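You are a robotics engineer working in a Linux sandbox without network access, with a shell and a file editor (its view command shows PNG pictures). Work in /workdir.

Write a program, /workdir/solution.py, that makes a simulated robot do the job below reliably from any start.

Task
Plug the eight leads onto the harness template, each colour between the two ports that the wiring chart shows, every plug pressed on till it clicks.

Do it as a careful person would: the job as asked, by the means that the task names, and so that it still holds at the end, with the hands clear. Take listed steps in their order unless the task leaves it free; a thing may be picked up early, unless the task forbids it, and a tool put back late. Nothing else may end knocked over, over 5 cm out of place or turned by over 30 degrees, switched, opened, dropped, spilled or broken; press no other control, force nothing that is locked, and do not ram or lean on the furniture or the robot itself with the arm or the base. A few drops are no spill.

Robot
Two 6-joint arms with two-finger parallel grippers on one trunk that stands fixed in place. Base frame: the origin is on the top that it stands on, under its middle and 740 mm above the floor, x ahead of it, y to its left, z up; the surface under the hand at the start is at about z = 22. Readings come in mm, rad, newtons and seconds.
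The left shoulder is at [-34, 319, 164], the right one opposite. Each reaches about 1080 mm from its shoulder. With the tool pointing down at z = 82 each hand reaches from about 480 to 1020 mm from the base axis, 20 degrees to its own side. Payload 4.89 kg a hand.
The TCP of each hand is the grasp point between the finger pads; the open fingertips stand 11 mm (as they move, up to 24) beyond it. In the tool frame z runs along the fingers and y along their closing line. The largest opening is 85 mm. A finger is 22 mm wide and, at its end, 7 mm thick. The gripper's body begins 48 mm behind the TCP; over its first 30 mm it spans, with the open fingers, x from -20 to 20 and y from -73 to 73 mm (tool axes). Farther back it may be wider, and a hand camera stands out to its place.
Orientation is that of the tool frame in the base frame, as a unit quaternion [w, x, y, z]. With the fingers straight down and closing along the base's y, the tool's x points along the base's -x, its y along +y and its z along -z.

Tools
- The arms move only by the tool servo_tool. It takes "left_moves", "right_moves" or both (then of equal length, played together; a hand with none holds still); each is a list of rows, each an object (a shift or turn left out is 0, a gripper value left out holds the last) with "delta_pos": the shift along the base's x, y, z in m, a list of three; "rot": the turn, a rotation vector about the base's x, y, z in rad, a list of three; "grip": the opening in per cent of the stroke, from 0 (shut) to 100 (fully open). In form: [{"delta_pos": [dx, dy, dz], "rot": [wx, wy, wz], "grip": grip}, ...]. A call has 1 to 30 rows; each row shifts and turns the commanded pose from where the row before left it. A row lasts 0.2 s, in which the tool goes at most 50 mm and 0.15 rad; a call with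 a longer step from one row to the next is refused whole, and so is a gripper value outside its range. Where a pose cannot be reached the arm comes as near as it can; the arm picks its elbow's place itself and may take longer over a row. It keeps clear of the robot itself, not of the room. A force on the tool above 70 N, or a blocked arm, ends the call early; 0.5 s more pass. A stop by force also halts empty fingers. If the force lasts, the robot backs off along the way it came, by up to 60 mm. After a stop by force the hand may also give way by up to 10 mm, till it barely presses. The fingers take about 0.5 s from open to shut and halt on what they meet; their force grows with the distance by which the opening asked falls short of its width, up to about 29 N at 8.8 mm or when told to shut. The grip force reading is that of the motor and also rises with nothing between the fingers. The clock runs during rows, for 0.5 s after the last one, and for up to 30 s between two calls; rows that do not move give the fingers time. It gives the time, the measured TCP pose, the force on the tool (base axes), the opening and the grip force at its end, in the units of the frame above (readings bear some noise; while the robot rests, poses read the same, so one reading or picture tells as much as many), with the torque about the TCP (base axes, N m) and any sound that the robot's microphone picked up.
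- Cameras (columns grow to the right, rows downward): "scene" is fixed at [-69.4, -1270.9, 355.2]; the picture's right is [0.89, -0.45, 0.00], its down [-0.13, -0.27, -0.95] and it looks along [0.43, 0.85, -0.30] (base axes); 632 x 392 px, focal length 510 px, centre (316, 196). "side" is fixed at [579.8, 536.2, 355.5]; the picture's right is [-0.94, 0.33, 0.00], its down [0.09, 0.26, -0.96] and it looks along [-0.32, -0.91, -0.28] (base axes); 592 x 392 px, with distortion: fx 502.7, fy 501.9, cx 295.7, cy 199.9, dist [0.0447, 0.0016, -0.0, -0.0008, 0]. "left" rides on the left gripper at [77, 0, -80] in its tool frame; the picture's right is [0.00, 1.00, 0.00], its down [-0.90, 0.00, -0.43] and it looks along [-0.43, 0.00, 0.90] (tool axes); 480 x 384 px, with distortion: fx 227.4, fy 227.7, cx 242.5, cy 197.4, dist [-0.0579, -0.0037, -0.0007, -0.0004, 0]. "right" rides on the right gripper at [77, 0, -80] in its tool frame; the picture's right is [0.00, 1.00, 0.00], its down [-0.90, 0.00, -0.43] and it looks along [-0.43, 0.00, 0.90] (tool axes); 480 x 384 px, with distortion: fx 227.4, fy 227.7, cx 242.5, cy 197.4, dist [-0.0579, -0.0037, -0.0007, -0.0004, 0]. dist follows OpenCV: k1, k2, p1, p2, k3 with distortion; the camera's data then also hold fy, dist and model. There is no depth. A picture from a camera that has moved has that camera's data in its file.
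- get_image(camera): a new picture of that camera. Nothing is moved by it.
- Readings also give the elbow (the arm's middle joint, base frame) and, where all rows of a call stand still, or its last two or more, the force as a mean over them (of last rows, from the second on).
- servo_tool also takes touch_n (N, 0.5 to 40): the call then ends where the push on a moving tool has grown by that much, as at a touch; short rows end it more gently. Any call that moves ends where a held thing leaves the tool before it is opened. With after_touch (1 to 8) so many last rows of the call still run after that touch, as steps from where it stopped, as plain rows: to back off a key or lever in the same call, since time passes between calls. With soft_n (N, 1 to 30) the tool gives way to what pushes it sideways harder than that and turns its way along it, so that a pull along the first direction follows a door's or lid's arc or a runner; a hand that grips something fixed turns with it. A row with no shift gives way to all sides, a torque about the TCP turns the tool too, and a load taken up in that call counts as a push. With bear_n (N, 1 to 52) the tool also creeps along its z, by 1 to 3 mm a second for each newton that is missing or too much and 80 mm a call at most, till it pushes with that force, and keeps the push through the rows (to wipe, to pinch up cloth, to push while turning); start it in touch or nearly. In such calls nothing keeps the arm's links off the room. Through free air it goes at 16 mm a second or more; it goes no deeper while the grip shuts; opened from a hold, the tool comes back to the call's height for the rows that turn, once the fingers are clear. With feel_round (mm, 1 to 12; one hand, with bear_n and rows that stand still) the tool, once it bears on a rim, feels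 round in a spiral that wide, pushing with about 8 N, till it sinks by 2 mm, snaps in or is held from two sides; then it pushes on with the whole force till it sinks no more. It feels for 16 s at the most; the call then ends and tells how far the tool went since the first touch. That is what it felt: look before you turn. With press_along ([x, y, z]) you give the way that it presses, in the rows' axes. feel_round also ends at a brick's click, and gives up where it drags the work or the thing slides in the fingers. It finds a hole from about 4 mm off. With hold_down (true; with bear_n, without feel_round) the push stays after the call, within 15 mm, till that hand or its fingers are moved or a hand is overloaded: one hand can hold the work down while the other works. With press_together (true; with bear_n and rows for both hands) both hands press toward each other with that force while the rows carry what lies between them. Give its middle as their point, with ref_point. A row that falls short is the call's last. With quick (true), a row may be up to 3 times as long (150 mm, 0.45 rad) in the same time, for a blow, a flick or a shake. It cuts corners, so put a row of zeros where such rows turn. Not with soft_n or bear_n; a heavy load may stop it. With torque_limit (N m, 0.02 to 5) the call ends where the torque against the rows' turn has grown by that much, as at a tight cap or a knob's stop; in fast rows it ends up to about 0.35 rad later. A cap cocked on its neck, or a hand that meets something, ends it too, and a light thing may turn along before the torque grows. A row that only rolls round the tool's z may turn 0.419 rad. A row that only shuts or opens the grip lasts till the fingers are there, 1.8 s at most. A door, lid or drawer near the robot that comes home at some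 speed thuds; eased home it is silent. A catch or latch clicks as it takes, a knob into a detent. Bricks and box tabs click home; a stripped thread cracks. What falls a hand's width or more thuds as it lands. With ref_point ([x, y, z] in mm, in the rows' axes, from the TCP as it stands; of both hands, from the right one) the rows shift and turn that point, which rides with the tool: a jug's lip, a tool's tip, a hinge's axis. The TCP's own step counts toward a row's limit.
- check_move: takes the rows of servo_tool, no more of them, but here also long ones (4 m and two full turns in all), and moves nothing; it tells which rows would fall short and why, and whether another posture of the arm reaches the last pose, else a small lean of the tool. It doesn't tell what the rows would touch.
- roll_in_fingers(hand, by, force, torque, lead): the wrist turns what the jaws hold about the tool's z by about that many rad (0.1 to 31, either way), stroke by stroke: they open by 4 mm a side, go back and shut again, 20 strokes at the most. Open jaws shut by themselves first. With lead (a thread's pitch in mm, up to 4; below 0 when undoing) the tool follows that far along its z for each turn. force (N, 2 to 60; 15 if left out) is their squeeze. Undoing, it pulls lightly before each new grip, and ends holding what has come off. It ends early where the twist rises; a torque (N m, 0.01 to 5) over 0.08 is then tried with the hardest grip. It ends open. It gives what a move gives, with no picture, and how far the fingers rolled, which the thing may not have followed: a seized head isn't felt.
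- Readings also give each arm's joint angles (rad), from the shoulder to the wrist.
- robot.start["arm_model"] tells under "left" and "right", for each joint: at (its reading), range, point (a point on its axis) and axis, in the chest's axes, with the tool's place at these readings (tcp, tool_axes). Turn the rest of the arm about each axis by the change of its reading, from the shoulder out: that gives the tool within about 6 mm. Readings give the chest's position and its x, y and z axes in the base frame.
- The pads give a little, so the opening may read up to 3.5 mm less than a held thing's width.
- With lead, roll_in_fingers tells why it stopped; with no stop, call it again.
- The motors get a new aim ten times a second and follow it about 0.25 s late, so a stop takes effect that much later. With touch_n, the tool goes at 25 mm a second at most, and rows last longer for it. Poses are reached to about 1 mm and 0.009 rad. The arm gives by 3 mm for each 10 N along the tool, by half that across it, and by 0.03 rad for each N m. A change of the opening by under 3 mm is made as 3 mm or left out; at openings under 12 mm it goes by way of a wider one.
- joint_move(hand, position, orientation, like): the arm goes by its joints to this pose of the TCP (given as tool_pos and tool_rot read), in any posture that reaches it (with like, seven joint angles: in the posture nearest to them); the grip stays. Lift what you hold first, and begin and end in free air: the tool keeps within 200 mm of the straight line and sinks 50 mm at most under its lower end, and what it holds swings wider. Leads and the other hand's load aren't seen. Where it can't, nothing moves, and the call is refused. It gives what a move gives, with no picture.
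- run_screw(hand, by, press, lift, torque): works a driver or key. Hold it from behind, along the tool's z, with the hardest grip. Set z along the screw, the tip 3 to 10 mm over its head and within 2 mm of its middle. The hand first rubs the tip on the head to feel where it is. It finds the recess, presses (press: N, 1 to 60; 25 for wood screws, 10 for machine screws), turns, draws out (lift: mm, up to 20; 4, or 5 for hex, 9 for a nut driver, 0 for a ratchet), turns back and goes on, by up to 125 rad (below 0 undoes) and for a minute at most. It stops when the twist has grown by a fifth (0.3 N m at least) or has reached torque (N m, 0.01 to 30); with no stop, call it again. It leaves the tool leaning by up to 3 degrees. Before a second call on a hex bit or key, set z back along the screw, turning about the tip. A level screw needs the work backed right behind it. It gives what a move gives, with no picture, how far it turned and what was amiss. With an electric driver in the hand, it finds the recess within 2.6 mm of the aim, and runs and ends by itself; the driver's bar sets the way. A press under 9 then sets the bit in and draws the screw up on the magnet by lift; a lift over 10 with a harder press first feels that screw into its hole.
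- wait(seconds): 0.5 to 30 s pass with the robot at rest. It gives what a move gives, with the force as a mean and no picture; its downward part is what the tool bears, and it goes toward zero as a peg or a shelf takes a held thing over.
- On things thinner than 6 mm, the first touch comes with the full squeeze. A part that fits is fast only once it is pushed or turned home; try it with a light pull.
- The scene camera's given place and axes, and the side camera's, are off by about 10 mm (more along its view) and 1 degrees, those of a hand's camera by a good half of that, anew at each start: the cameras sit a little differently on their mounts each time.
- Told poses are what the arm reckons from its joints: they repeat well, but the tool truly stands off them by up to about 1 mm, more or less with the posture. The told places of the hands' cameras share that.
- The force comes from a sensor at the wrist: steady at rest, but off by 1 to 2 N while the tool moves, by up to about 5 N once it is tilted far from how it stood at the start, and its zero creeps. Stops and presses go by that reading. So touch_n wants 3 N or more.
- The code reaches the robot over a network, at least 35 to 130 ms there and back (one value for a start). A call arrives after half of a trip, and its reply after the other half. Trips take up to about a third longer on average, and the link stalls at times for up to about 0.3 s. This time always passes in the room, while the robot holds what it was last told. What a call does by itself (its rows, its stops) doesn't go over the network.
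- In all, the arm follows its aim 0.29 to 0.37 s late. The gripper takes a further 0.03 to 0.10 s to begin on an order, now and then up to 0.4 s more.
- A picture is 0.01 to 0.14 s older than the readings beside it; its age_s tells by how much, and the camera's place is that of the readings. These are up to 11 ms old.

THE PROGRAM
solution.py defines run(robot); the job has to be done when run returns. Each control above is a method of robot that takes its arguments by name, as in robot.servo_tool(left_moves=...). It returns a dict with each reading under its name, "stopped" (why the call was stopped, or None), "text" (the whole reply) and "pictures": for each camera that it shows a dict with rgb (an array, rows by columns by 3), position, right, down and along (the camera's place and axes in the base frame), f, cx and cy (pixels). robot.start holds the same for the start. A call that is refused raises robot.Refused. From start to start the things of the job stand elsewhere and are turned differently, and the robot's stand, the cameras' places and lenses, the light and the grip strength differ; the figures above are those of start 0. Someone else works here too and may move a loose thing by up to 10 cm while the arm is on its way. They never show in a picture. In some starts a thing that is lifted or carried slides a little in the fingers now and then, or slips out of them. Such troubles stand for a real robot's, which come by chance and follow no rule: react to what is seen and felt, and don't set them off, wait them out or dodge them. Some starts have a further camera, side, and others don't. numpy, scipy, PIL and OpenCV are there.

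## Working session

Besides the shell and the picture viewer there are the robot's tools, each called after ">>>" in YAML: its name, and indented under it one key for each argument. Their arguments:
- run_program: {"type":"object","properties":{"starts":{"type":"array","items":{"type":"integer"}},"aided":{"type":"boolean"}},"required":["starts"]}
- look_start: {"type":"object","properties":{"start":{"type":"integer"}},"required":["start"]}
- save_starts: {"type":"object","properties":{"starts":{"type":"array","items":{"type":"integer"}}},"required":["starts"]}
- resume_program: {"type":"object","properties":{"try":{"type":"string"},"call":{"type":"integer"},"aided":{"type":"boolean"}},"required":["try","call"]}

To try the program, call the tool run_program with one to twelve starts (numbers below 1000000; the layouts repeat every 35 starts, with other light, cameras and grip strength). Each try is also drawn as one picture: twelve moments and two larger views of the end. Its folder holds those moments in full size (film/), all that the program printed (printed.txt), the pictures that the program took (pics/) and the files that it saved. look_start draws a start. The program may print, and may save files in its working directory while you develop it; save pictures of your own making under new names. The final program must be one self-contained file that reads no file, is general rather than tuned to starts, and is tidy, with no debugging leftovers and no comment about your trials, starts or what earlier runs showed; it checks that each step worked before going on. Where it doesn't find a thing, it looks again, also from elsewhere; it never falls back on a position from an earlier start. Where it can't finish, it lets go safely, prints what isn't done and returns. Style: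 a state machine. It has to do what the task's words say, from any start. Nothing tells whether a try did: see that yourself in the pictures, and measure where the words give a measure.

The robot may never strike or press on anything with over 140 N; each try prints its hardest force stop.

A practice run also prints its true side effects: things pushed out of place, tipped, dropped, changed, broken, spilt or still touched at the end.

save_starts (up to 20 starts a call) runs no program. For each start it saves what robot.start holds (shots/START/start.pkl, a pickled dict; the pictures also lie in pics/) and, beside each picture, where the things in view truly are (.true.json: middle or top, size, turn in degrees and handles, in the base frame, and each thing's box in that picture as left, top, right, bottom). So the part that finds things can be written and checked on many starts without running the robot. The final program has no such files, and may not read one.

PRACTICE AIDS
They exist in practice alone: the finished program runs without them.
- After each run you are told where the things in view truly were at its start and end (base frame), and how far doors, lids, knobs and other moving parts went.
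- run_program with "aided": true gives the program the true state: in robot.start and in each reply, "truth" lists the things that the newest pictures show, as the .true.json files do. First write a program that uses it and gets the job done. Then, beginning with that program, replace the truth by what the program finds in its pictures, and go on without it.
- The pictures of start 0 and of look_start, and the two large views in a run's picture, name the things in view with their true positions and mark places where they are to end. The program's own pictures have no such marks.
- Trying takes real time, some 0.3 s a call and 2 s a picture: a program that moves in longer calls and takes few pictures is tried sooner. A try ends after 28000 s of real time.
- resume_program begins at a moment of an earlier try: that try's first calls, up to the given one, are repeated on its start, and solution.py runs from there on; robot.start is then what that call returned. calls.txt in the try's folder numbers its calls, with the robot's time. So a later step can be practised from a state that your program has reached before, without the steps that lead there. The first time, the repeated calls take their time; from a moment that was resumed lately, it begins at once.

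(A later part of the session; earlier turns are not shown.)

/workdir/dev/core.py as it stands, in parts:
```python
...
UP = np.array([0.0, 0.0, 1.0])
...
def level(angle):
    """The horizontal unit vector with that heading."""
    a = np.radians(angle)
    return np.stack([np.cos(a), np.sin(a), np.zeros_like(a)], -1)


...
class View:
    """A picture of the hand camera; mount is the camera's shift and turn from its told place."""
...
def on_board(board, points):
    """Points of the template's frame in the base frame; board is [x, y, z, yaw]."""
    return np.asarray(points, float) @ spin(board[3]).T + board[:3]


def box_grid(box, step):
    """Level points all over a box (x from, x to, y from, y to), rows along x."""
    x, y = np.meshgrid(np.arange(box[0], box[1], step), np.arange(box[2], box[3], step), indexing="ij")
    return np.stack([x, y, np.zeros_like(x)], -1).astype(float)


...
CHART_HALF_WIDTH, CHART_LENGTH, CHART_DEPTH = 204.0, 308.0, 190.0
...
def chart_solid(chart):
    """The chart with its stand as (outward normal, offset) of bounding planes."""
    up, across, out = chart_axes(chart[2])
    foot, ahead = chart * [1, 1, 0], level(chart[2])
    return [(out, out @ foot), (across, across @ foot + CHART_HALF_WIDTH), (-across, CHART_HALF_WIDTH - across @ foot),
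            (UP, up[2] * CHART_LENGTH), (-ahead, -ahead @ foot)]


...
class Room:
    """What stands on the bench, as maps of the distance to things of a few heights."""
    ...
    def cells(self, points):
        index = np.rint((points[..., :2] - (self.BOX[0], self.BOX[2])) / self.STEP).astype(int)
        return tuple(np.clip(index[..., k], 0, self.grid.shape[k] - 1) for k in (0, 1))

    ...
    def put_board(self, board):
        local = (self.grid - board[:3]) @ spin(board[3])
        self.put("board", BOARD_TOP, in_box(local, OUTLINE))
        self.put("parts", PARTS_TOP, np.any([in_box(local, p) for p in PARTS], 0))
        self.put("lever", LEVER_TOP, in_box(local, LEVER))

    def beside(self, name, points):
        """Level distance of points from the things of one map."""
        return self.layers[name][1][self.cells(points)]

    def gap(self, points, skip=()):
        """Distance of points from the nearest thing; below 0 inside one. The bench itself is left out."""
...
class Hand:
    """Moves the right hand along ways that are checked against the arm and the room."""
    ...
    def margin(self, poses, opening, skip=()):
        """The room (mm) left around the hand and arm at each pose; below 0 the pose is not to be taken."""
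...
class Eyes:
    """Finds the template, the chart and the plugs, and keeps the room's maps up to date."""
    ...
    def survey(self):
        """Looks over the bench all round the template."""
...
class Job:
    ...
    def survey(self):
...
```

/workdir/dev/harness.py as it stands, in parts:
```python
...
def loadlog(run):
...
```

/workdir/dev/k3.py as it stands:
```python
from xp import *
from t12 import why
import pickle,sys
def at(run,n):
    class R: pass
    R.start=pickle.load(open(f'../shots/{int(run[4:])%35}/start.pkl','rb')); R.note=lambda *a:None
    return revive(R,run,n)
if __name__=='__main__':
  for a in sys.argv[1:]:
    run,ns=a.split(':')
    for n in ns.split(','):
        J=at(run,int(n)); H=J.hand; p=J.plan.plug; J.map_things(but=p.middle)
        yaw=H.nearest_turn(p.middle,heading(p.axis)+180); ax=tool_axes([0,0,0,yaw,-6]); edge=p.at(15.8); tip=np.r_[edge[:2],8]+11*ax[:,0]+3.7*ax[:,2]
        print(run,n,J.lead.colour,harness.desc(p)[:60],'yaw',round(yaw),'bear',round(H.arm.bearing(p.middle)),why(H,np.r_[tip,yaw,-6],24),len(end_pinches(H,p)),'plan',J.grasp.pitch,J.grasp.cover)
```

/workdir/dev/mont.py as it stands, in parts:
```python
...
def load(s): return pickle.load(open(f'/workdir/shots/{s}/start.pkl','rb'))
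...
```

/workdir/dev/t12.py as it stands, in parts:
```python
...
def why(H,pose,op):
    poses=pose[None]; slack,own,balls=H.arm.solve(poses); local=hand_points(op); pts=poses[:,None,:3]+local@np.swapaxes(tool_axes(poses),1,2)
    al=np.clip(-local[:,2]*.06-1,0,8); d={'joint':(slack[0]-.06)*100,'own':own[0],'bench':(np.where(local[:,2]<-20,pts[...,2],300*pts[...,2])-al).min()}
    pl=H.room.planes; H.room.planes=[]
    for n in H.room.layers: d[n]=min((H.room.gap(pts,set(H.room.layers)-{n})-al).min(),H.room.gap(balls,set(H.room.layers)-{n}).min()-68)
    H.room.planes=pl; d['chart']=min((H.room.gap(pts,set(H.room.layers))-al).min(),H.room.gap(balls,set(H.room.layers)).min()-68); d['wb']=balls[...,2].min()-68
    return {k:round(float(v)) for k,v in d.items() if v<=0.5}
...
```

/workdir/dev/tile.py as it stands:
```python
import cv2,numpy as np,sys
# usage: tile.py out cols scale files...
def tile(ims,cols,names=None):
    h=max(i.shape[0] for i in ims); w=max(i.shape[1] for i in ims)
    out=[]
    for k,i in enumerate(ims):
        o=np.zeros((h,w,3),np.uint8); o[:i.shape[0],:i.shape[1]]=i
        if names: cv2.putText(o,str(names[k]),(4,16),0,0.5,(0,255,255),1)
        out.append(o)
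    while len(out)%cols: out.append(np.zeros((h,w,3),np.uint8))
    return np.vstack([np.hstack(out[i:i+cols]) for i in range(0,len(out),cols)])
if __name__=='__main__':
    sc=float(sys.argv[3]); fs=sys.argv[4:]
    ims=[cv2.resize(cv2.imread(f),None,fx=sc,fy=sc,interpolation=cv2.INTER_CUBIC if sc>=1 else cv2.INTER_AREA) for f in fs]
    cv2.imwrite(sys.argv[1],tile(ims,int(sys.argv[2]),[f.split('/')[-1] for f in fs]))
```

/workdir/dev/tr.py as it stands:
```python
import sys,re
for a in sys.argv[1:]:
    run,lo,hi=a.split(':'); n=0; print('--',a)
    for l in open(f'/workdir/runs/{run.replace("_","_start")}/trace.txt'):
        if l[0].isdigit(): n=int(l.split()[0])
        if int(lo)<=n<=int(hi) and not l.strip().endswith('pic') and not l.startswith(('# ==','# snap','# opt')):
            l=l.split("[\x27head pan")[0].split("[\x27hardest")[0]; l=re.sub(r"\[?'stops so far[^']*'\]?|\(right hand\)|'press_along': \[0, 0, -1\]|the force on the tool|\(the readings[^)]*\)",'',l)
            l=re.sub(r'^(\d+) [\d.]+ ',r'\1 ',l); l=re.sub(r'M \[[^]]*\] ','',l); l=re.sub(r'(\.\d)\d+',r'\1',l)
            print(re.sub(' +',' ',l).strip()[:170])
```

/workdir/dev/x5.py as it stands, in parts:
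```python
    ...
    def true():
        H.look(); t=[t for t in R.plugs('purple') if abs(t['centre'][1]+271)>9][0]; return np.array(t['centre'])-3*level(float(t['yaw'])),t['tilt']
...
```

View /workdir/dev/a.png

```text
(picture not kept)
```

```bash
cd /workdir/dev; cat xp.py; grep -n "chart_solid" -A12 parts/p3_board.py | head -40; grep -n "CHART" parts/*.py | head; cat t12.py | head -30
```

```text
import os; os.environ['OMP_NUM_THREADS']=os.environ['OPENBLAS_NUM_THREADS']='1'
import sys; sys.path.insert(0,'/workdir/dev')
import numpy as np, pickle, core, harness, re
from core import *
WIRING=dict(red=('battery','preamp 9v'),black=('jack','preamp out'),orange=('preamp in','volume out'),purple=('tone','volume t'),green=('switch out','volume in'),blue=('bridge','switch b'),yellow=('middle','switch m'),white=('neck','switch n'))
def revive(R,run,n,shut=True):
    """a Job as it stood at call n of that run"""
    d='/workdir/runs/'+run.replace('_','_start'); L=pickle.load(open(d+'/log.pkl','rb')); s=int(run.split('_')[1])
    R.start=dict(R.start); st=pickle.load(open(f'/workdir/shots/{s%35}/start.pkl','rb'))
    for k in ('arm_model','chest position'): R.start.setdefault(k,st[k])
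    J=Job(R); H,E=J.hand,J.eyes
    E.board,H.mount,E.balance=[e for e in L if e[0]=='cal'][0][2]
    E.bench,E.bare,loose,clutter,E.chart=[e for e in L if e[0]=='survey'][0][2]
    H.room.put_board(E.board); H.room.put('clutter',50.,clutter); b=level(E.board[3]); H.room.planes=[chart_solid(E.chart),[(-b,-b@E.chart-CHART_DEPTH)]]
    H.room.put('edge',-100.,H.room.grid[...,1]<-850); E.wiring=WIRING
    J.leads=[Lead(c,{m:on_board(E.board,[*PORTS[m],4]) for m in ms}) for c,ms in WIRING.items()]; by={l.colour:l for l in J.leads}
    k=0; last=None
    for l in open(d+'/trace.txt'):
        if l[0].isdigit(): k=int(l.split()[0])
        if k>n: break
        if l.startswith('# plan') and ' port ' in l: last=float(re.search(r'yaw (\S+)',l)[1])+float(re.search(r'stub (\S+)',l)[1])
        if l.startswith('# options'): c,sd=re.match(r'(\w+)([+-]1)',l.split()[2]).groups(); by[c].side=int(sd)
        if l.startswith('# seated'): w=l.split(); by[w[2]].seated[' '.join(w[3:])]=last
    E.loose={c:([] if by[c].seated else list(p)) for c,p in loose.items()}
    pl=[e for e in L if e[0]=='plan' and e[1]<=n][-1][2]; J.lead=by[pl[0]]; J.plan=pl[3]; J.resume=State.CHOOSE
    if shut: H.opening=0.0
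    J.map_things(); return J
177:def chart_solid(chart):
178-    """The chart with its stand as (outward normal, offset) of bounding planes."""
179-    up, across, out = chart_axes(chart[2])
180-    foot, ahead = chart * [1, 1, 0], level(chart[2])
181-    return [(out, out @ foot), (across, across @ foot + CHART_HALF_WIDTH), (-across, CHART_HALF_WIDTH - across @ foot),
182-            (UP, up[2] * CHART_LENGTH), (-ahead, -ahead @ foot)]
183-
parts/p3_board.py:132:CHART_SLOPE, CHART_MIDDLE, CHART_STRETCH = 60.0, 142.5, 1.04
parts/p3_board.py:133:CHART_HALF_WIDTH, CHART_LENGTH, CHART_DEPTH = 204.0, 308.0, 190.0
parts/p3_board.py:138:    ahead, slope = level(np.asarray(yaw, float)), np.radians(CHART_SLOPE)
parts/p3_board.py:146:    return (charts * [1, 1, 0])[:, None] + (ports[:, :1] + CHART_MIDDLE) * up + ports[:, 1:] * CHART_STRETCH * across
parts/p3_board.py:181:    return [(out, out @ foot), (across, across @ foot + CHART_HALF_WIDTH), (-across, CHART_HALF_WIDTH - across @ foot),
parts/p3_board.py:182:            (UP, up[2] * CHART_LENGTH), (-ahead, -ahead @ foot)]
parts/p5_look.py:103:                    self.room.planes = [chart_solid(self.chart), [(-behind, -behind @ self.chart - CHART_DEPTH)]]
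parts/p7_job.py:8:    READ_CHART = auto()
parts/p7_job.py:74:        return State.READ_CHART
from viz import *
from harness import loadlog
import pickle,sys
def world(s,run):
    st=pickle.load(open(f'../shots/{s%35}/start.pkl','rb'))
    class R: start=st
    L,P=loadlog(run)
    board,mount,balance=[e for e in L if e[0]=='cal'][0][2]
    bench,bare,loose,clutter,chart=[e for e in L if e[0]=='survey'][0][2]
    H=Hand(R); E=Eyes(H); H.mount=mount; E.board=board; E.balance=balance; H.room.put_board(board); H.room.put('clutter',50.,clutter); H.room.planes=[chart_solid(chart)]
    E.bench,E.bare,E.loose,E.chart=bench,bare,loose,chart
    return H,E,L,P
def why(H,pose,op):
    poses=pose[None]; slack,own,balls=H.arm.solve(poses); local=hand_points(op); pts=poses[:,None,:3]+local@np.swapaxes(tool_axes(poses),1,2)
    al=np.clip(-local[:,2]*.06-1,0,8); d={'joint':(slack[0]-.06)*100,'own':own[0],'bench':(np.where(local[:,2]<-20,pts[...,2],300*pts[...,2])-al).min()}
    pl=H.room.planes; H.room.planes=[]
    for n in H.room.layers: d[n]=min((H.room.gap(pts,set(H.room.layers)-{n})-al).min(),H.room.gap(balls,set(H.room.layers)-{n}).min()-68)
    H.room.planes=pl; d['chart']=min((H.room.gap(pts,set(H.room.layers))-al).min(),H.room.gap(balls,set(H.room.layers)).min()-68); d['wb']=balls[...,2].min()-68
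    return {k:round(float(v)) for k,v in d.items() if v<=0.5}
if __name__=='__main__':
  ims=[]
  for s in (0,2,5,11,12,14,16,17,19):
    H,E,L,P=world(s,f'../runs/013_start{s}')
    al=[p for c in COLOURS for p in E.loose[c]]
    for e in L:
        if e[0]=='exam':
            c,p,ns=e[2]; f=fit_plug([View(P[n],H.mount) for n in ns],E.balance,p,c,0.)
            if f is None or f.tilt<60: continue
            H.room.put_posts('loose',21,10,[q for q in al if np.linalg.norm(q-p)>6])
            top=heading(f.axis); b=H.arm.bearing(f.middle); out=[]
```

```bash
cd /workdir/dev; cat > k8.py <<'E'
import pickle,json,glob,numpy as np
np.set_printoptions(suppress=True,precision=0,linewidth=200)
for s in range(20):
    ts={}
    for f in glob.glob(f'../shots/{s}/pics/*.true.json'):
        d=json.load(open(f)); d=d if isinstance(d,list) else d.get('things',d)
        for t in d:
            p=t.get('middle',t.get('centre',t.get('top')))
            ts[(t['name'],tuple(np.round(p)))]=t
    print(s,[ (k[0][:6],int(k[1][0]),int(k[1][1])) for k in ts if k[0].startswith(('blue','orange'))], [(k[0],k[1]) for k in ts if 'plug' not in k[0]][:3])
E
python k8.py | sed 's/np.float64//g' | cut -c1-260
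```

```text
0 [('blue l', 318, -614), ('blue p', 177, -652), ('blue p', 426, -640), ('orange', 453, -645)] [('white lead', ((261.0), (-113.0), (6.0))), ('yellow lead', ((265.0), (-769.0), (5.0))), ('blue lead', ((318.0), (-614.0), (5.0)))]
1 [('blue l', 280, -575), ('blue p', 136, -604), ('blue p', 420, -615), ('orange', 221, -638)] [('white lead', ((369.0), (-69.0), (6.0))), ('yellow lead', ((192.0), (-689.0), (4.0))), ('blue lead', ((280.0), (-575.0), (4.0)))]
2 [('blue l', 442, -644), ('blue p', 299, -617), ('blue p', 557, -734), ('orange', 323, -598)] [('white lead', ((363.0), (-74.0), (6.0))), ('yellow lead', ((252.0), (-770.0), (9.0))), ('blue lead', ((442.0), (-644.0), (5.0)))]
3 [('blue l', 257, -615), ('blue p', 123, -673), ('blue p', 403, -625), ('orange', 379, -705)] [('white lead', ((231.0), (-96.0), (7.0))), ('yellow lead', ((275.0), (-753.0), (9.0))), ('blue lead', ((257.0), (-615.0), (4.0)))]
4 [('blue l', 246, -574), ('blue p', 100, -537), ('blue p', 383, -607), ('orange', 308, -647)] [('white lead', ((329.0), (-119.0), (6.0))), ('yellow lead', ((215.0), (-734.0), (5.0))), ('blue lead', ((246.0), (-574.0), (4.0)))]
5 [('blue l', 322, -648), ('blue p', 168, -653), ('blue p', 443, -659), ('orange', 270, -641)] [('white lead', ((235.0), (-77.0), (6.0))), ('yellow lead', ((285.0), (-767.0), (5.0))), ('blue lead', ((322.0), (-648.0), (10.0)))]
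6 [('blue l', 324, -554), ('blue p', 179, -570), ('blue p', 460, -607), ('orange', 277, -651)] [('white lead', ((208.0), (-166.0), (6.0))), ('yellow lead', ((283.0), (-786.0), (6.0))), ('blue lead', ((324.0), (-554.0), (4.0)))]
7 [('blue l', 296, -538), ('blue p', 152, -561), ('blue p', 435, -584), ('orange', 341, -643)] [('white lead', ((240.0), (-91.0), (6.0))), ('yellow lead', ((316.0), (-765.0), (5.0))), ('blue lead', ((296.0), (-538.0), (4.0)))]
8 [('blue l', 255, -576), ('blue p', 115, -616), ('blue p', 398, -604), ('orange', 314, -707)] [('white lead', ((206.0), (-158.0), (14.0))), ('yellow lead', ((234.0), (-754.0), (7.0))), ('blue lead', ((255.0), (-576.0), (4.0)))]
9 [('blue l', 323, -541), ('blue p', 178, -557), ('blue p', 459, -594), ('orange', 459, -680)] [('white lead', ((223.0), (-91.0), (6.0))), ('yellow lead', ((270.0), (-699.0), (5.0))), ('blue lead', ((323.0), (-541.0), (4.0)))]
10 [('blue l', 298, -570), ('blue p', 161, -622), ('blue p', 443, -587), ('orange', 448, -654)] [('white lead', ((229.0), (-139.0), (6.0))), ('yellow lead', ((282.0), (-776.0), (7.0))), ('blue lead', ((298.0), (-570.0), (4.0)))]
11 [('blue l', 282, -605), ('blue p', 144, -654), ('blue p', 427, -625), ('orange', 279, -695)] [('white lead', ((255.0), (-82.0), (6.0))), ('yellow lead', ((262.0), (-789.0), (4.0))), ('blue lead', ((282.0), (-605.0), (4.0)))]
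12 [('blue l', 348, -621), ('blue p', 479, -589), ('blue p', 265, -593), ('orange', 276, -648)] [('white lead', ((217.0), (-178.0), (6.0))), ('yellow lead', ((437.0), (-756.0), (5.0))), ('blue lead', ((348.0), (-621.0), (21.0)))]
13 [('blue l', 420, -610), ('blue p', 274, -623), ('blue p', 555, -665), ('orange', 341, -569)] [('white lead', ((412.0), (-76.0), (6.0))), ('yellow lead', ((396.0), (-756.0), (6.0))), ('blue lead', ((420.0), (-610.0), (4.0)))]
14 [('blue l', 351, -573), ('blue p', 205, -581), ('blue p', 485, -633), ('orange', 241, -673), ('orange', 137, -750)] [('white lead', ((195.0), (-68.0), (6.0))), ('yellow lead', ((231.0), (-812.0), (4.0))), ('blue lead', ((351.0), (-573.0), (4.0)))]
15 [('blue l', 473, -649), ('blue p', 330, -618), ('blue p', 586, -741), ('orange', 275, -661)] [('white lead', ((241.0), (-116.0), (6.0))), ('yellow lead', ((263.0), (-745.0), (5.0))), ('blue lead', ((473.0), (-649.0), (4.0)))]
16 [('blue l', 435, -579), ('blue p', 289, -585), ('blue p', 567, -641), ('orange', 375, -672)] [('white lead', ((380.0), (-49.0), (6.0))), ('yellow lead', ((362.0), (-728.0), (3.0))), ('blue lead', ((435.0), (-579.0), (4.0)))]
17 [('blue l', 223, -637), ('blue p', 104, -722), ('blue p', 368, -616), ('orange', 319, -687)] [('white lead', ((352.0), (-84.0), (6.0))), ('yellow lead', ((216.0), (-804.0), (2.0))), ('blue lead', ((223.0), (-637.0), (4.0)))]
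18 [('blue l', 424, -619), ('blue p', 279, -633), ('blue p', 560, -672), ('orange', 377, -644)] [('white lead', ((261.0), (-154.0), (13.0))), ('yellow lead', ((251.0), (-702.0), (5.0))), ('blue lead', ((424.0), (-619.0), (4.0)))]
19 [('blue l', 409, -652), ('blue p', 264, -624), ('blue p', 549, -714), ('orange', 365, -704)] [('white lead', ((358.0), (-121.0), (12.0))), ('yellow lead', ((281.0), (-763.0), (6.0))), ('blue lead', ((409.0), (-652.0), (4.0)))]
```

```bash
cd /workdir/dev; ls -d ../runs/0{13,14,15,16,17,18,19,20,21}_* | tr '\n' ' '; cat > k9.py <<'E'
import sys,glob,pickle,cv2,numpy as np
from harness import loadlog
from core import *
from tile import tile
np.set_printoptions(suppress=True,precision=0,linewidth=200)
def world(r):
    s=int(r.split('start')[1]); L,P=loadlog(r)
    class R: start=pickle.load(open(f'../shots/{s%35}/start.pkl','rb'))
    H=Hand(R); E=Eyes(H); E.board,H.mount,E.balance=[e for e in L if e[0]=='cal'][0][2]
    sv=[e for e in L if e[0]=='survey'][0]; E.chart=sv[2][4]; b=level(E.board[3])
    H.room.put_board(E.board); H.room.planes=[chart_solid(E.chart),[(-b,-b@E.chart-CHART_DEPTH)]]
    ns=[n for n in P.order if n<=sv[1]][-7:]; views=iter([View(P[n],H.mount) for n in ns]); E.look_from=lambda *a,**k:next(views)
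    E.survey(); return H,E,L,P,ns
if __name__=='__main__':
  ims=[]
  for r in sys.argv[1:]:
    H,E,L,P,ns=world('../runs/'+r)
    g=box_grid((-280,280,-330,-100),1.5); g=on_board(E.board,g)*[1,1,0]; c=H.room.cells(g)
    im=np.zeros(g.shape,np.uint8); im[E.bench[c]]=(60,80,100); im[H.room.beside('board',g)<0]=(150,150,150); im[H.room.beside('clutter',g)<0]=(0,0,120); im[H.room.gap(g+UP*11,skip=H.room.layers)<2]=(0,100,0)
    im[E.cords['blue'][c]]=(255,200,0); im[E.hints['blue'][c]>.5]=(255,0,255); im=im[::-1,::-1].copy()
    cv2.putText(im,r[-2:]+' '+str(len(E.loose['blue'])),(3,14),0,0.5,(0,255,255),1); ims.append(im); print(r,E.loose['blue'])
  cv2.imwrite('a.png',tile(ims,7))
E
python k9.py 027_start{71,73,74,76,78,79,80,81,82,83,85,86} 032_start77 032_start76
```

```text
../runs/013_start0 ../runs/013_start11 ../runs/013_start12 ../runs/013_start14 ../runs/013_start16 ../runs/013_start17 ../runs/013_start19 ../runs/013_start2 ../runs/013_start5 ../runs/014_start0 ../runs/014_start14 ../runs/014_start7 ../runs/015_start0 ../runs/015_start12 ../runs/015_start13 ../runs/015_start17 ../runs/015_start18 ../runs/015_start2 ../runs/015_start3 ../runs/015_start7 ../runs/016_start35 ../runs/016_start36 ../runs/016_start37 ../runs/016_start38 ../runs/017_start35 ../runs/017_start37 ../runs/017_start38 ../runs/017_start40 ../runs/017_start42 ../runs/017_start46 ../runs/017_start47 ../runs/017_start49 ../runs/017_start51 ../runs/017_start52 ../runs/017_start53 ../runs/017_start54 ../runs/018_start38 ../runs/018_start42 ../runs/018_start46 ../runs/018_start47 ../runs/018_start51 ../runs/018_start52 ../runs/019_start46 ../runs/020_start46 ../runs/021_start46 027_start71 [array([ 134., -607.,   11.]), array([ 421., -617.,   11.])]
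027_start73 [array([ 120., -674.,   11.]), array([ 405., -624.,   11.])]
027_start74 []
027_start76 [array([ 177., -575.,   11.])]
027_start78 [array([ 111., -618.,   11.]), array([ 398., -605.,   11.]), array([198.,  77.,  11.])]
027_start79 []
027_start80 [array([ 159., -623.,   11.]), array([ 445., -587.,   11.])]
027_start81 []
027_start82 [array([ 262., -595.,   11.]), array([ 482., -591.,   11.])]
027_start83 [array([ 557., -663.,   11.]), array([ 273., -622.,   11.])]
027_start85 [array([ 588., -745.,   11.]), array([ 327., -620.,   11.])]
027_start86 [array([ 570., -641.,   11.]), array([ 287., -583.,   11.])]
032_start77 [array([ 435., -584.,   11.]), array([ 149., -561.,   11.])]
032_start76 [array([ 177., -574.,   11.])]
```

View /workdir/dev/a.png

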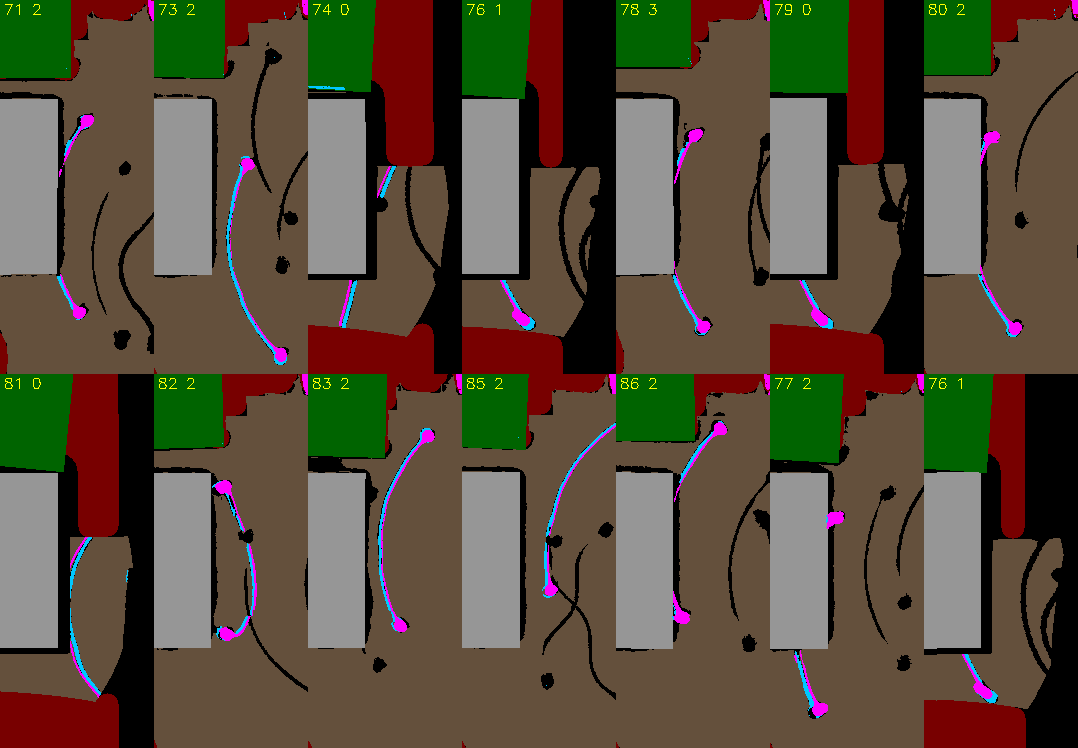

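```bash
cd /workdir/dev; cat > k10.py <<'E'
from k9 import *
ims=[]
for r in sys.argv[1:]:
    L,P=loadlog('../runs/'+r); board,mount,bal=[e for e in L if e[0]=='cal'][0][2]; sv=[e for e in L if e[0]=='survey'][0]; b0=[e for e in L if e[0]=='board'][0]
    ns=[n for n in P.order if b0[1]<n<=sv[1]]
    bench,bare,loose,clutter,chart=sv[2]
    print(r,board,chart,len(ns),[np.round(P[n]['position'][:2]).astype(int).tolist() for n in ns])
    im=np.zeros(bench.shape+(3,),np.uint8); im[bench]=(60,80,100); im[clutter]=(0,0,120); im[bare]=(90,120,150)
    R=Room()
    for c,ps in loose.items():
        for p in ps: i,j=R.cells(p); cv2.circle(im,(int(j),int(i)),8,(255,255,255),2)
    im=cv2.resize(im[::-1,::-1],None,fx=.5,fy=.5,interpolation=cv2.INTER_AREA); cv2.putText(im,r[-2:],(3,14),0,0.5,(0,255,255),1); ims.append(im)
cv2.imwrite('a.png',tile(ims,3))
E
python k10.py 027_start{71,74,76,79,81,82}
```

```text
027_start71 [ 321. -387.   22.    0.] [ 480. -387.    0.] 7 [[469, -64], [319, -74], [169, -73], [284, -389], [171, -704], [322, -704], [470, -723]]
027_start74 [ 323. -384.   23.   -0.] [ 472. -372.   -3.] 5 [[323, -69], [172, -68], [287, -383], [171, -698], [322, -699]]
027_start76 [ 372. -386.   23.    0.] [ 514. -374.   -4.] 5 [[372, -72], [222, -72], [337, -387], [222, -702], [373, -702]]
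027_start79 [ 372. -385.   23.    0.] [ 511. -395.   -1.] 5 [[370, -70], [220, -70], [336, -384], [220, -700], [372, -699]]
027_start81 [ 370. -384.   22.   -0.] [ 519. -374.   -6.] 5 [[367, -69], [218, -67], [331, -382], [217, -697], [367, -697]]
027_start82 [ 371. -386.   23.    0.] [ 532. -385.    2.] 7 [[519, -62], [368, -74], [218, -72], [334, -387], [218, -702], [368, -702], [519, -722]]
```

View /workdir/dev/a.png

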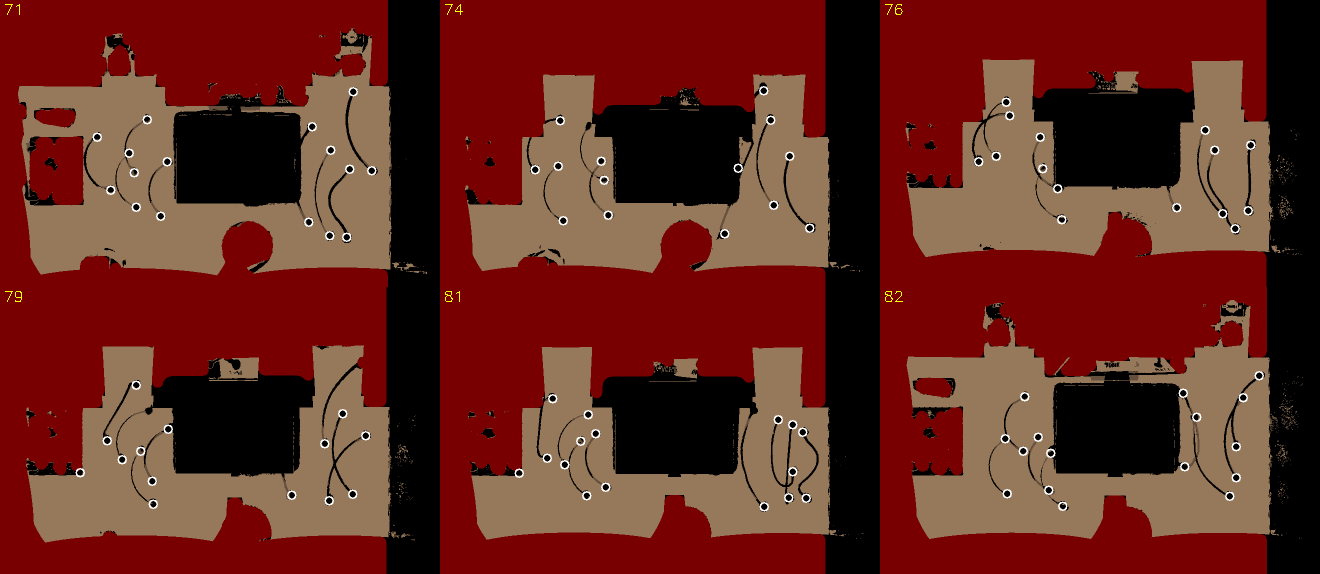

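```bash
cd /workdir/dev; cat > k11.py <<'E'
from k3 import *
np.set_printoptions(suppress=True,precision=0,linewidth=200)
for run in ('027_71','027_74','027_76','027_79','027_81','027_82'):
    J=at(run,60); H,E=J.hand,J.eyes; del H.room.layers['clutter']
    for x,y in ((195,325),(195,-335)):
        spot=on_board(E.board,[x,y,0])*[1,1,0]
        print(run,y,why(H,np.r_[spot+[0,0,150],0,15],85),[int(H.margin(np.r_[spot+[dx,np.sign(y)*dy,150],0,p],85)[0]) for dx,dy,p in ((0,0,15),(0,20,15),(0,40,15),(-20,20,10),(-30,30,5),(-40,0,0),(-60,30,0))])
J=at('027_76',60); H,E=J.hand,J.eyes; del H.room.layers['clutter']; del H.room.layers['loose']
print(H.arm.shoulder,H.arm.limits)
ts=np.array(list(itertools.product(range(-260,200,20),(0,15,30,45,60))))
for z in (70,120):
  print('z',z)
  for x in range(260,-61,-25):
    row=''
    for y in range(-60,-881,-25):
        m=H.margin(np.c_[np.tile([x,y,z],(len(ts),1)),ts],26); n=(m>5).sum(); row+='.' if n==0 else str(min(9,n//4))
    print('%4d'%x,row)
E
python k11.py
```

```text
027_71 325 {} [17, 17, 16, 49, 48, 46, 46]
027_71 -335 {} [17, 17, 17, 43, 44, 46, 46]
027_74 325 {} [7, 7, 7, 49, 48, 46, 46]
027_74 -335 {} [7, 7, 6, 43, 44, 46, 46]
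027_76 325 {'chart': 0} [0, 0, 0, 42, 47, 46, 46]
027_76 -335 {'chart': 0} [0, 0, 0, 42, 45, 46, 46]
027_79 325 {'chart': -3} [-2, -2, -2, 39, 47, 46, 46]
027_79 -335 {'chart': -3} [-2, -2, -2, 39, 45, 46, 46]
027_81 325 {} [7, 7, 7, 48, 47, 46, 46]
027_81 -335 {} [7, 7, 7, 43, 45, 46, 46]
027_82 325 {} [19, 19, 19, 48, 47, 46, 46]
027_82 -335 {} [19, 19, 19, 43, 45, 46, 46]
[  60. -420.  164.] [[-3.  3.]
 [-2.  2.]
 [ 0.  3.]
 [-1.  5.]
 [-3.  3.]
 [-3.  3.]]
z 70
 260 999999999999997889999999999999999
 235 999999999997766677899999999999999
 210 999999999976555456679999999999999
 185 999999999754432334567999999999999
 160 999999997653211112356799999999999
 135 99999997653210..01245799999999999
 110 999999975421......134679999999999
  85 999999965310......024579999999999
  60 999999864320......024679999999999
  35 499999964310......024679999999999
  10 139999964421......124679999999999
 -15 .1899996443200...0134689999999999
 -40 .078999754332110.0235699999999999
z 120
 260 999999999999998888999999999999999
 235 999999999999877778899999999999999
 210 999999999987555456789999999999999
 185 999999999864321123567999999999999
 160 9999999996420....0246999999999999
 135 999999997420......035899999999999
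 110 99999998641........14799999999999
  85 99999997530........04689999999999
  60 99999996520........03699999999999
  35 59999996420........14689999999999
  10 24999997531........24799999999999
 -15 028999975320......024799999999999
 -40 .189999864320....0235799999999999
```

View /workdir/start0/pics/000_scene.png

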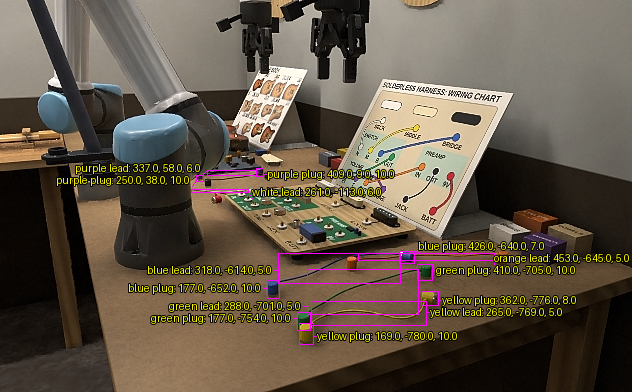

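```bash
cd /workdir/dev; python tr.py 027_79:58:84 027_79:436:452 027_79:200:217 027_79:364:372
```

```text
-- 027_79:58:84
59 4 [374.9, 25.9, 70.5] F [0.6, 0.0, 0.4] op 85.1 0.1
61 4 [309.3, -28.4, 57.2] F [0.7, 0.2, 0.0] op 85.1 0.2
63 4 [435.0, -64.4, 56.6] F [0.1, 0.0, 0.1] op 85.1 0.1
# exam white [359.9 -92.4 11. ] [359.3 -90.8 9.7] t90 top49 stub-41/82 m0.8 [(212, 90), (213, 90), (241, 90)]
# plan white grasp [ 368.7 -79.9 3.9 -130.9 -6. ] op 30.0 beta 65.9 stub 8.6 cost 0.6 aside [242.2 -80.2 25.4 -61.8 66. ] 51.4
65 28 [370.2, -77.7, 63.5] F [0.1, -0.2, -0.1] op 29.7 0.1
66 8 {'touch_n': 6} [369.6, -77.5, 28.4] F [-0.1, -0.2, 0.0] op 29.7 0.0
67 1 [370.6, -77.5, 28.8] F [-0.2, 0.0, 0.4] op 15.6 36.8
69 2 {'touch_n': 7} [369.2, -83.9, 68.7] F [-0.1, 0.4, -0.4] op 15.6 36.7
# setting [242.2 -80.2 25.4 -61.8 66. ] True lean 18 from (array([359.3, -90.8, 9.7]), array([ 354., -145., 0.]))
70 4 {'touch_n': 7} [333.3, -95.1, 107.8] F [0.1, 0.1, -0.9] op 15.6 36.8
71 5 {'touch_n': 7} [297.0, -110.1, 110.7] F [-1.6, 0.1, -2.0] op 15.6 36.4
72 6 {'touch_n': 7} [267.2, -118.7, 78.4] F [-3.7, 0.6, -2.0] op 15.6 37.2
73 3 [267.2, -118.7, 78.4] F [-3.7, 0.5, -1.7] op 15.6 36.9
74 22 {'touch_n': 3} [247.0, -92.6, 78.1] F [-3.1, -0.5, -1.8] op 15.6 36.6 stopped in row 22 : TOUCH
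# stretched -2.9
75 9 [253.0, -100.6, 45.4] F [-4.0, 0.5, -1.7] op 15.6 36.1
76 5 {'touch_n': 3} [254.4, -101.9, 36.8] F [-3.6, 0.8, -0.4] op 15.6 36.5 stopped in row 5 : TOUCH
# set at 1.4
77 9 {'bear_n': 9, } [258.6, -109.3, 35.1] F [-3.6, -1.2, -3.0] op 15.6 36.4 stopped in row 9 : passed its limit at 104 N
79 1 [258.6, -108.7, 35.7] F [-4.0, 0.5, -1.5] op 26.4 0.1
80 3 [257.6, -108.6, 67.7] F [-4.3, 0.4, -1.2] op 26.4 0.1
81 9 [294.6, -152.0, 113.1] F [-0.7, -0.1, -0.3] op 85.1 0.1
83 4 [344.1, -155.7, 70.4] F [-1.8, -0.3, -0.4] op 85.1 0.1
-- 027_79:436:452
436 22 [295.6, -88.0, 62.8] F [0.3, -0.5, -0.5] op 29.7 0.1
437 8 {'touch_n': 6} [295.5, -88.8, 27.6] F [0.6, -0.2, -0.3] op 29.7 0.1
438 1 [295.5, -88.8, 27.8] F [0.2, -0.3, 0.0] op 16.1 37.3
440 2 {'touch_n': 7} [298.5, -95.0, 67.7] F [0.2, -0.3, -0.7] op 16.1 36.7
# setting [241.8 -75.1 25.7 -70.3 67. ] True lean 18 from (array([ 283.8, -100.6, 8.9]), array([ 319.5, -142. , 0. ]))
441 6 {'touch_n': 7} [285.8, -100.1, 112.0] F [0.2, 0.0, -1.2] op 16.1 36.1
442 5 {'touch_n': 7} [273.2, -111.1, 87.6] F [-1.6, 0.3, -1.6] op 16.1 37.1
443 7 {'touch_n': 7} [260.7, -117.8, 77.3] F [-3.5, 0.7, -2.4] op 16.1 36.8
444 3 [260.8, -117.9, 77.4] F [-3.4, 0.6, -2.2] op 16.1 36.5
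445 18 {'touch_n': 3} [247.7, -94.3, 77.0] F [-2.6, -1.4, -2.5] op 16.1 36.9 stopped in row 18 : TOUCH
# stretched -9.5
446 9 [254.1, -104.5, 45.3] F [-3.6, 0.4, -2.5] op 16.1 36.9
447 5 {'touch_n': 3} [254.4, -105.0, 38.8] F [-3.7, 0.7, -2.7] op 16.1 36.9 stopped in row 5 : TOUCH
# set at 3.7
448 9 {'bear_n': 9, } [254.0, -105.8, 37.6] F [-3.5, 1.4, -3.2] op 16.1 36.9 stopped in row 3 : passed its limit at 121 N
450 1 [254.3, -105.3, 37.2] F [-3.4, 0.4, -2.4] op 25.5 0.0
451 3 [254.1, -105.3, 69.3] F [-3.4, 0.6, -2.5] op 25.5 0.1
452 9 [277.9, -156.6, 112.1] F [-0.1, 0.3, -1.1] op 85.1 0.1
-- 027_79:200:217
200 9 {'touch_n': 7} [365.0, -197.5, 175.9] F [-0.3, 0.3, -0.1] op 16.1 36.8
201 8 {'touch_n': 7} [408.5, -252.5, 147.7] F [-0.5, 0.9, -1.4] op 16.1 36.5
202 4 {'touch_n': 7} [423.1, -271.2, 90.1] F [-1.0, 0.7, -1.6] op 16.1 37.0
203 3 [423.2, -271.2, 90.1] F [-0.9, 0.6, -1.6] op 16.1 36.7
205 5 {'touch_n': 5} [424.4, -270.6, 66.1] F [-0.9, 0.8, -1.2] op 16.1 37.5
206 3 {'bear_n': 32.0, 'feel_round': 4, } [420.6, -275.7, 56.2] F [-2.3, 0.0, 10.0] op 16.1 36.7 ['the right tool went since the first touch: [-3.6, -5.1, -6.2]',
# felt [-3.3 -0.3 3.3] 0
208 4 [419.7, -275.4, 67.4] F [-1.0, 1.0, -1.5] op 16.1 36.7
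209 3 {'touch_n': 5} [426.4, -267.7, 67.2] F [-0.6, 0.8, -1.7] op 16.1 36.7
210 3 {'bear_n': 32.0, 'feel_round': 4, } [429.9, -264.7, 51.6] F [-0.3, 2.1, 10.0] op 16.1 36.5 stopped in row 3 : it sank and bears again, or is held from two sides ['t
# felt [10.5 -0.8 -1.6] 0
212 5 [429.1, -264.2, 70.7] F [-0.7, 0.7, -1.8] op 16.1 37.0
213 3 {'touch_n': 5} [424.0, -270.5, 66.2] F [-0.4, 0.6, -1.4] op 16.1 36.4
214 3 {'bear_n': 32.0, 'feel_round': 7, } [424.1, -271.1, 52.6] F [-2.0, 0.1, 12.2] op 16.1 36.7 stopped in row 3 : it sank and bears again, or is held from two sides ['t
# felt [ 3.3 -0.2 0.1] 0
215 3 {'bear_n': 32.0, 'feel_round': 4, } [424.7, -271.8, 52.5] F [-1.6, -0.1, 6.2] op 16.1 37.1 stopped in row 3 : passed its limit at 70 N ['the right tool went since t
# felt [ 3. -1. -0.1] 0
217 5 [424.5, -271.7, 70.0] F [-1.1, 1.0, -2.2] op 16.1 36.9
# !! PLUG_IN white the plug does not find its pin
-- 027_79:364:372
364 28 [362.2, -695.1, 275.7] F [0.3, -0.1, -0.4] op 16.1 36.8
365 12 [362.3, -694.9, 197.3] F [0.5, 0.0, -0.2] op 16.1 36.7
366 6 {'touch_n': 7} [351.1, -543.0, 120.1] F [0.6, 0.1, -0.1] op 16.1 36.7
367 6 [351.6, -542.8, 94.5] F [0.2, -0.0, 0.2] op 16.1 36.7
369 5 {'touch_n': 5} [351.7, -542.8, 70.4] F [0.4, -0.1, 0.0] op 16.1 37.1
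370 3 {'bear_n': 32.0, 'feel_round': 4, } [352.1, -542.4, 65.3] F [-0.0, 1.0, 2.4] op 16.1 36.3 stopped in row 3 : passed its limit at 70 N
# felt [ 0.6 -0.6 7.1] 0
372 4 [351.8, -542.5, 76.3] F [0.7, -0.2, -0.5] op 16.1 36.9
```

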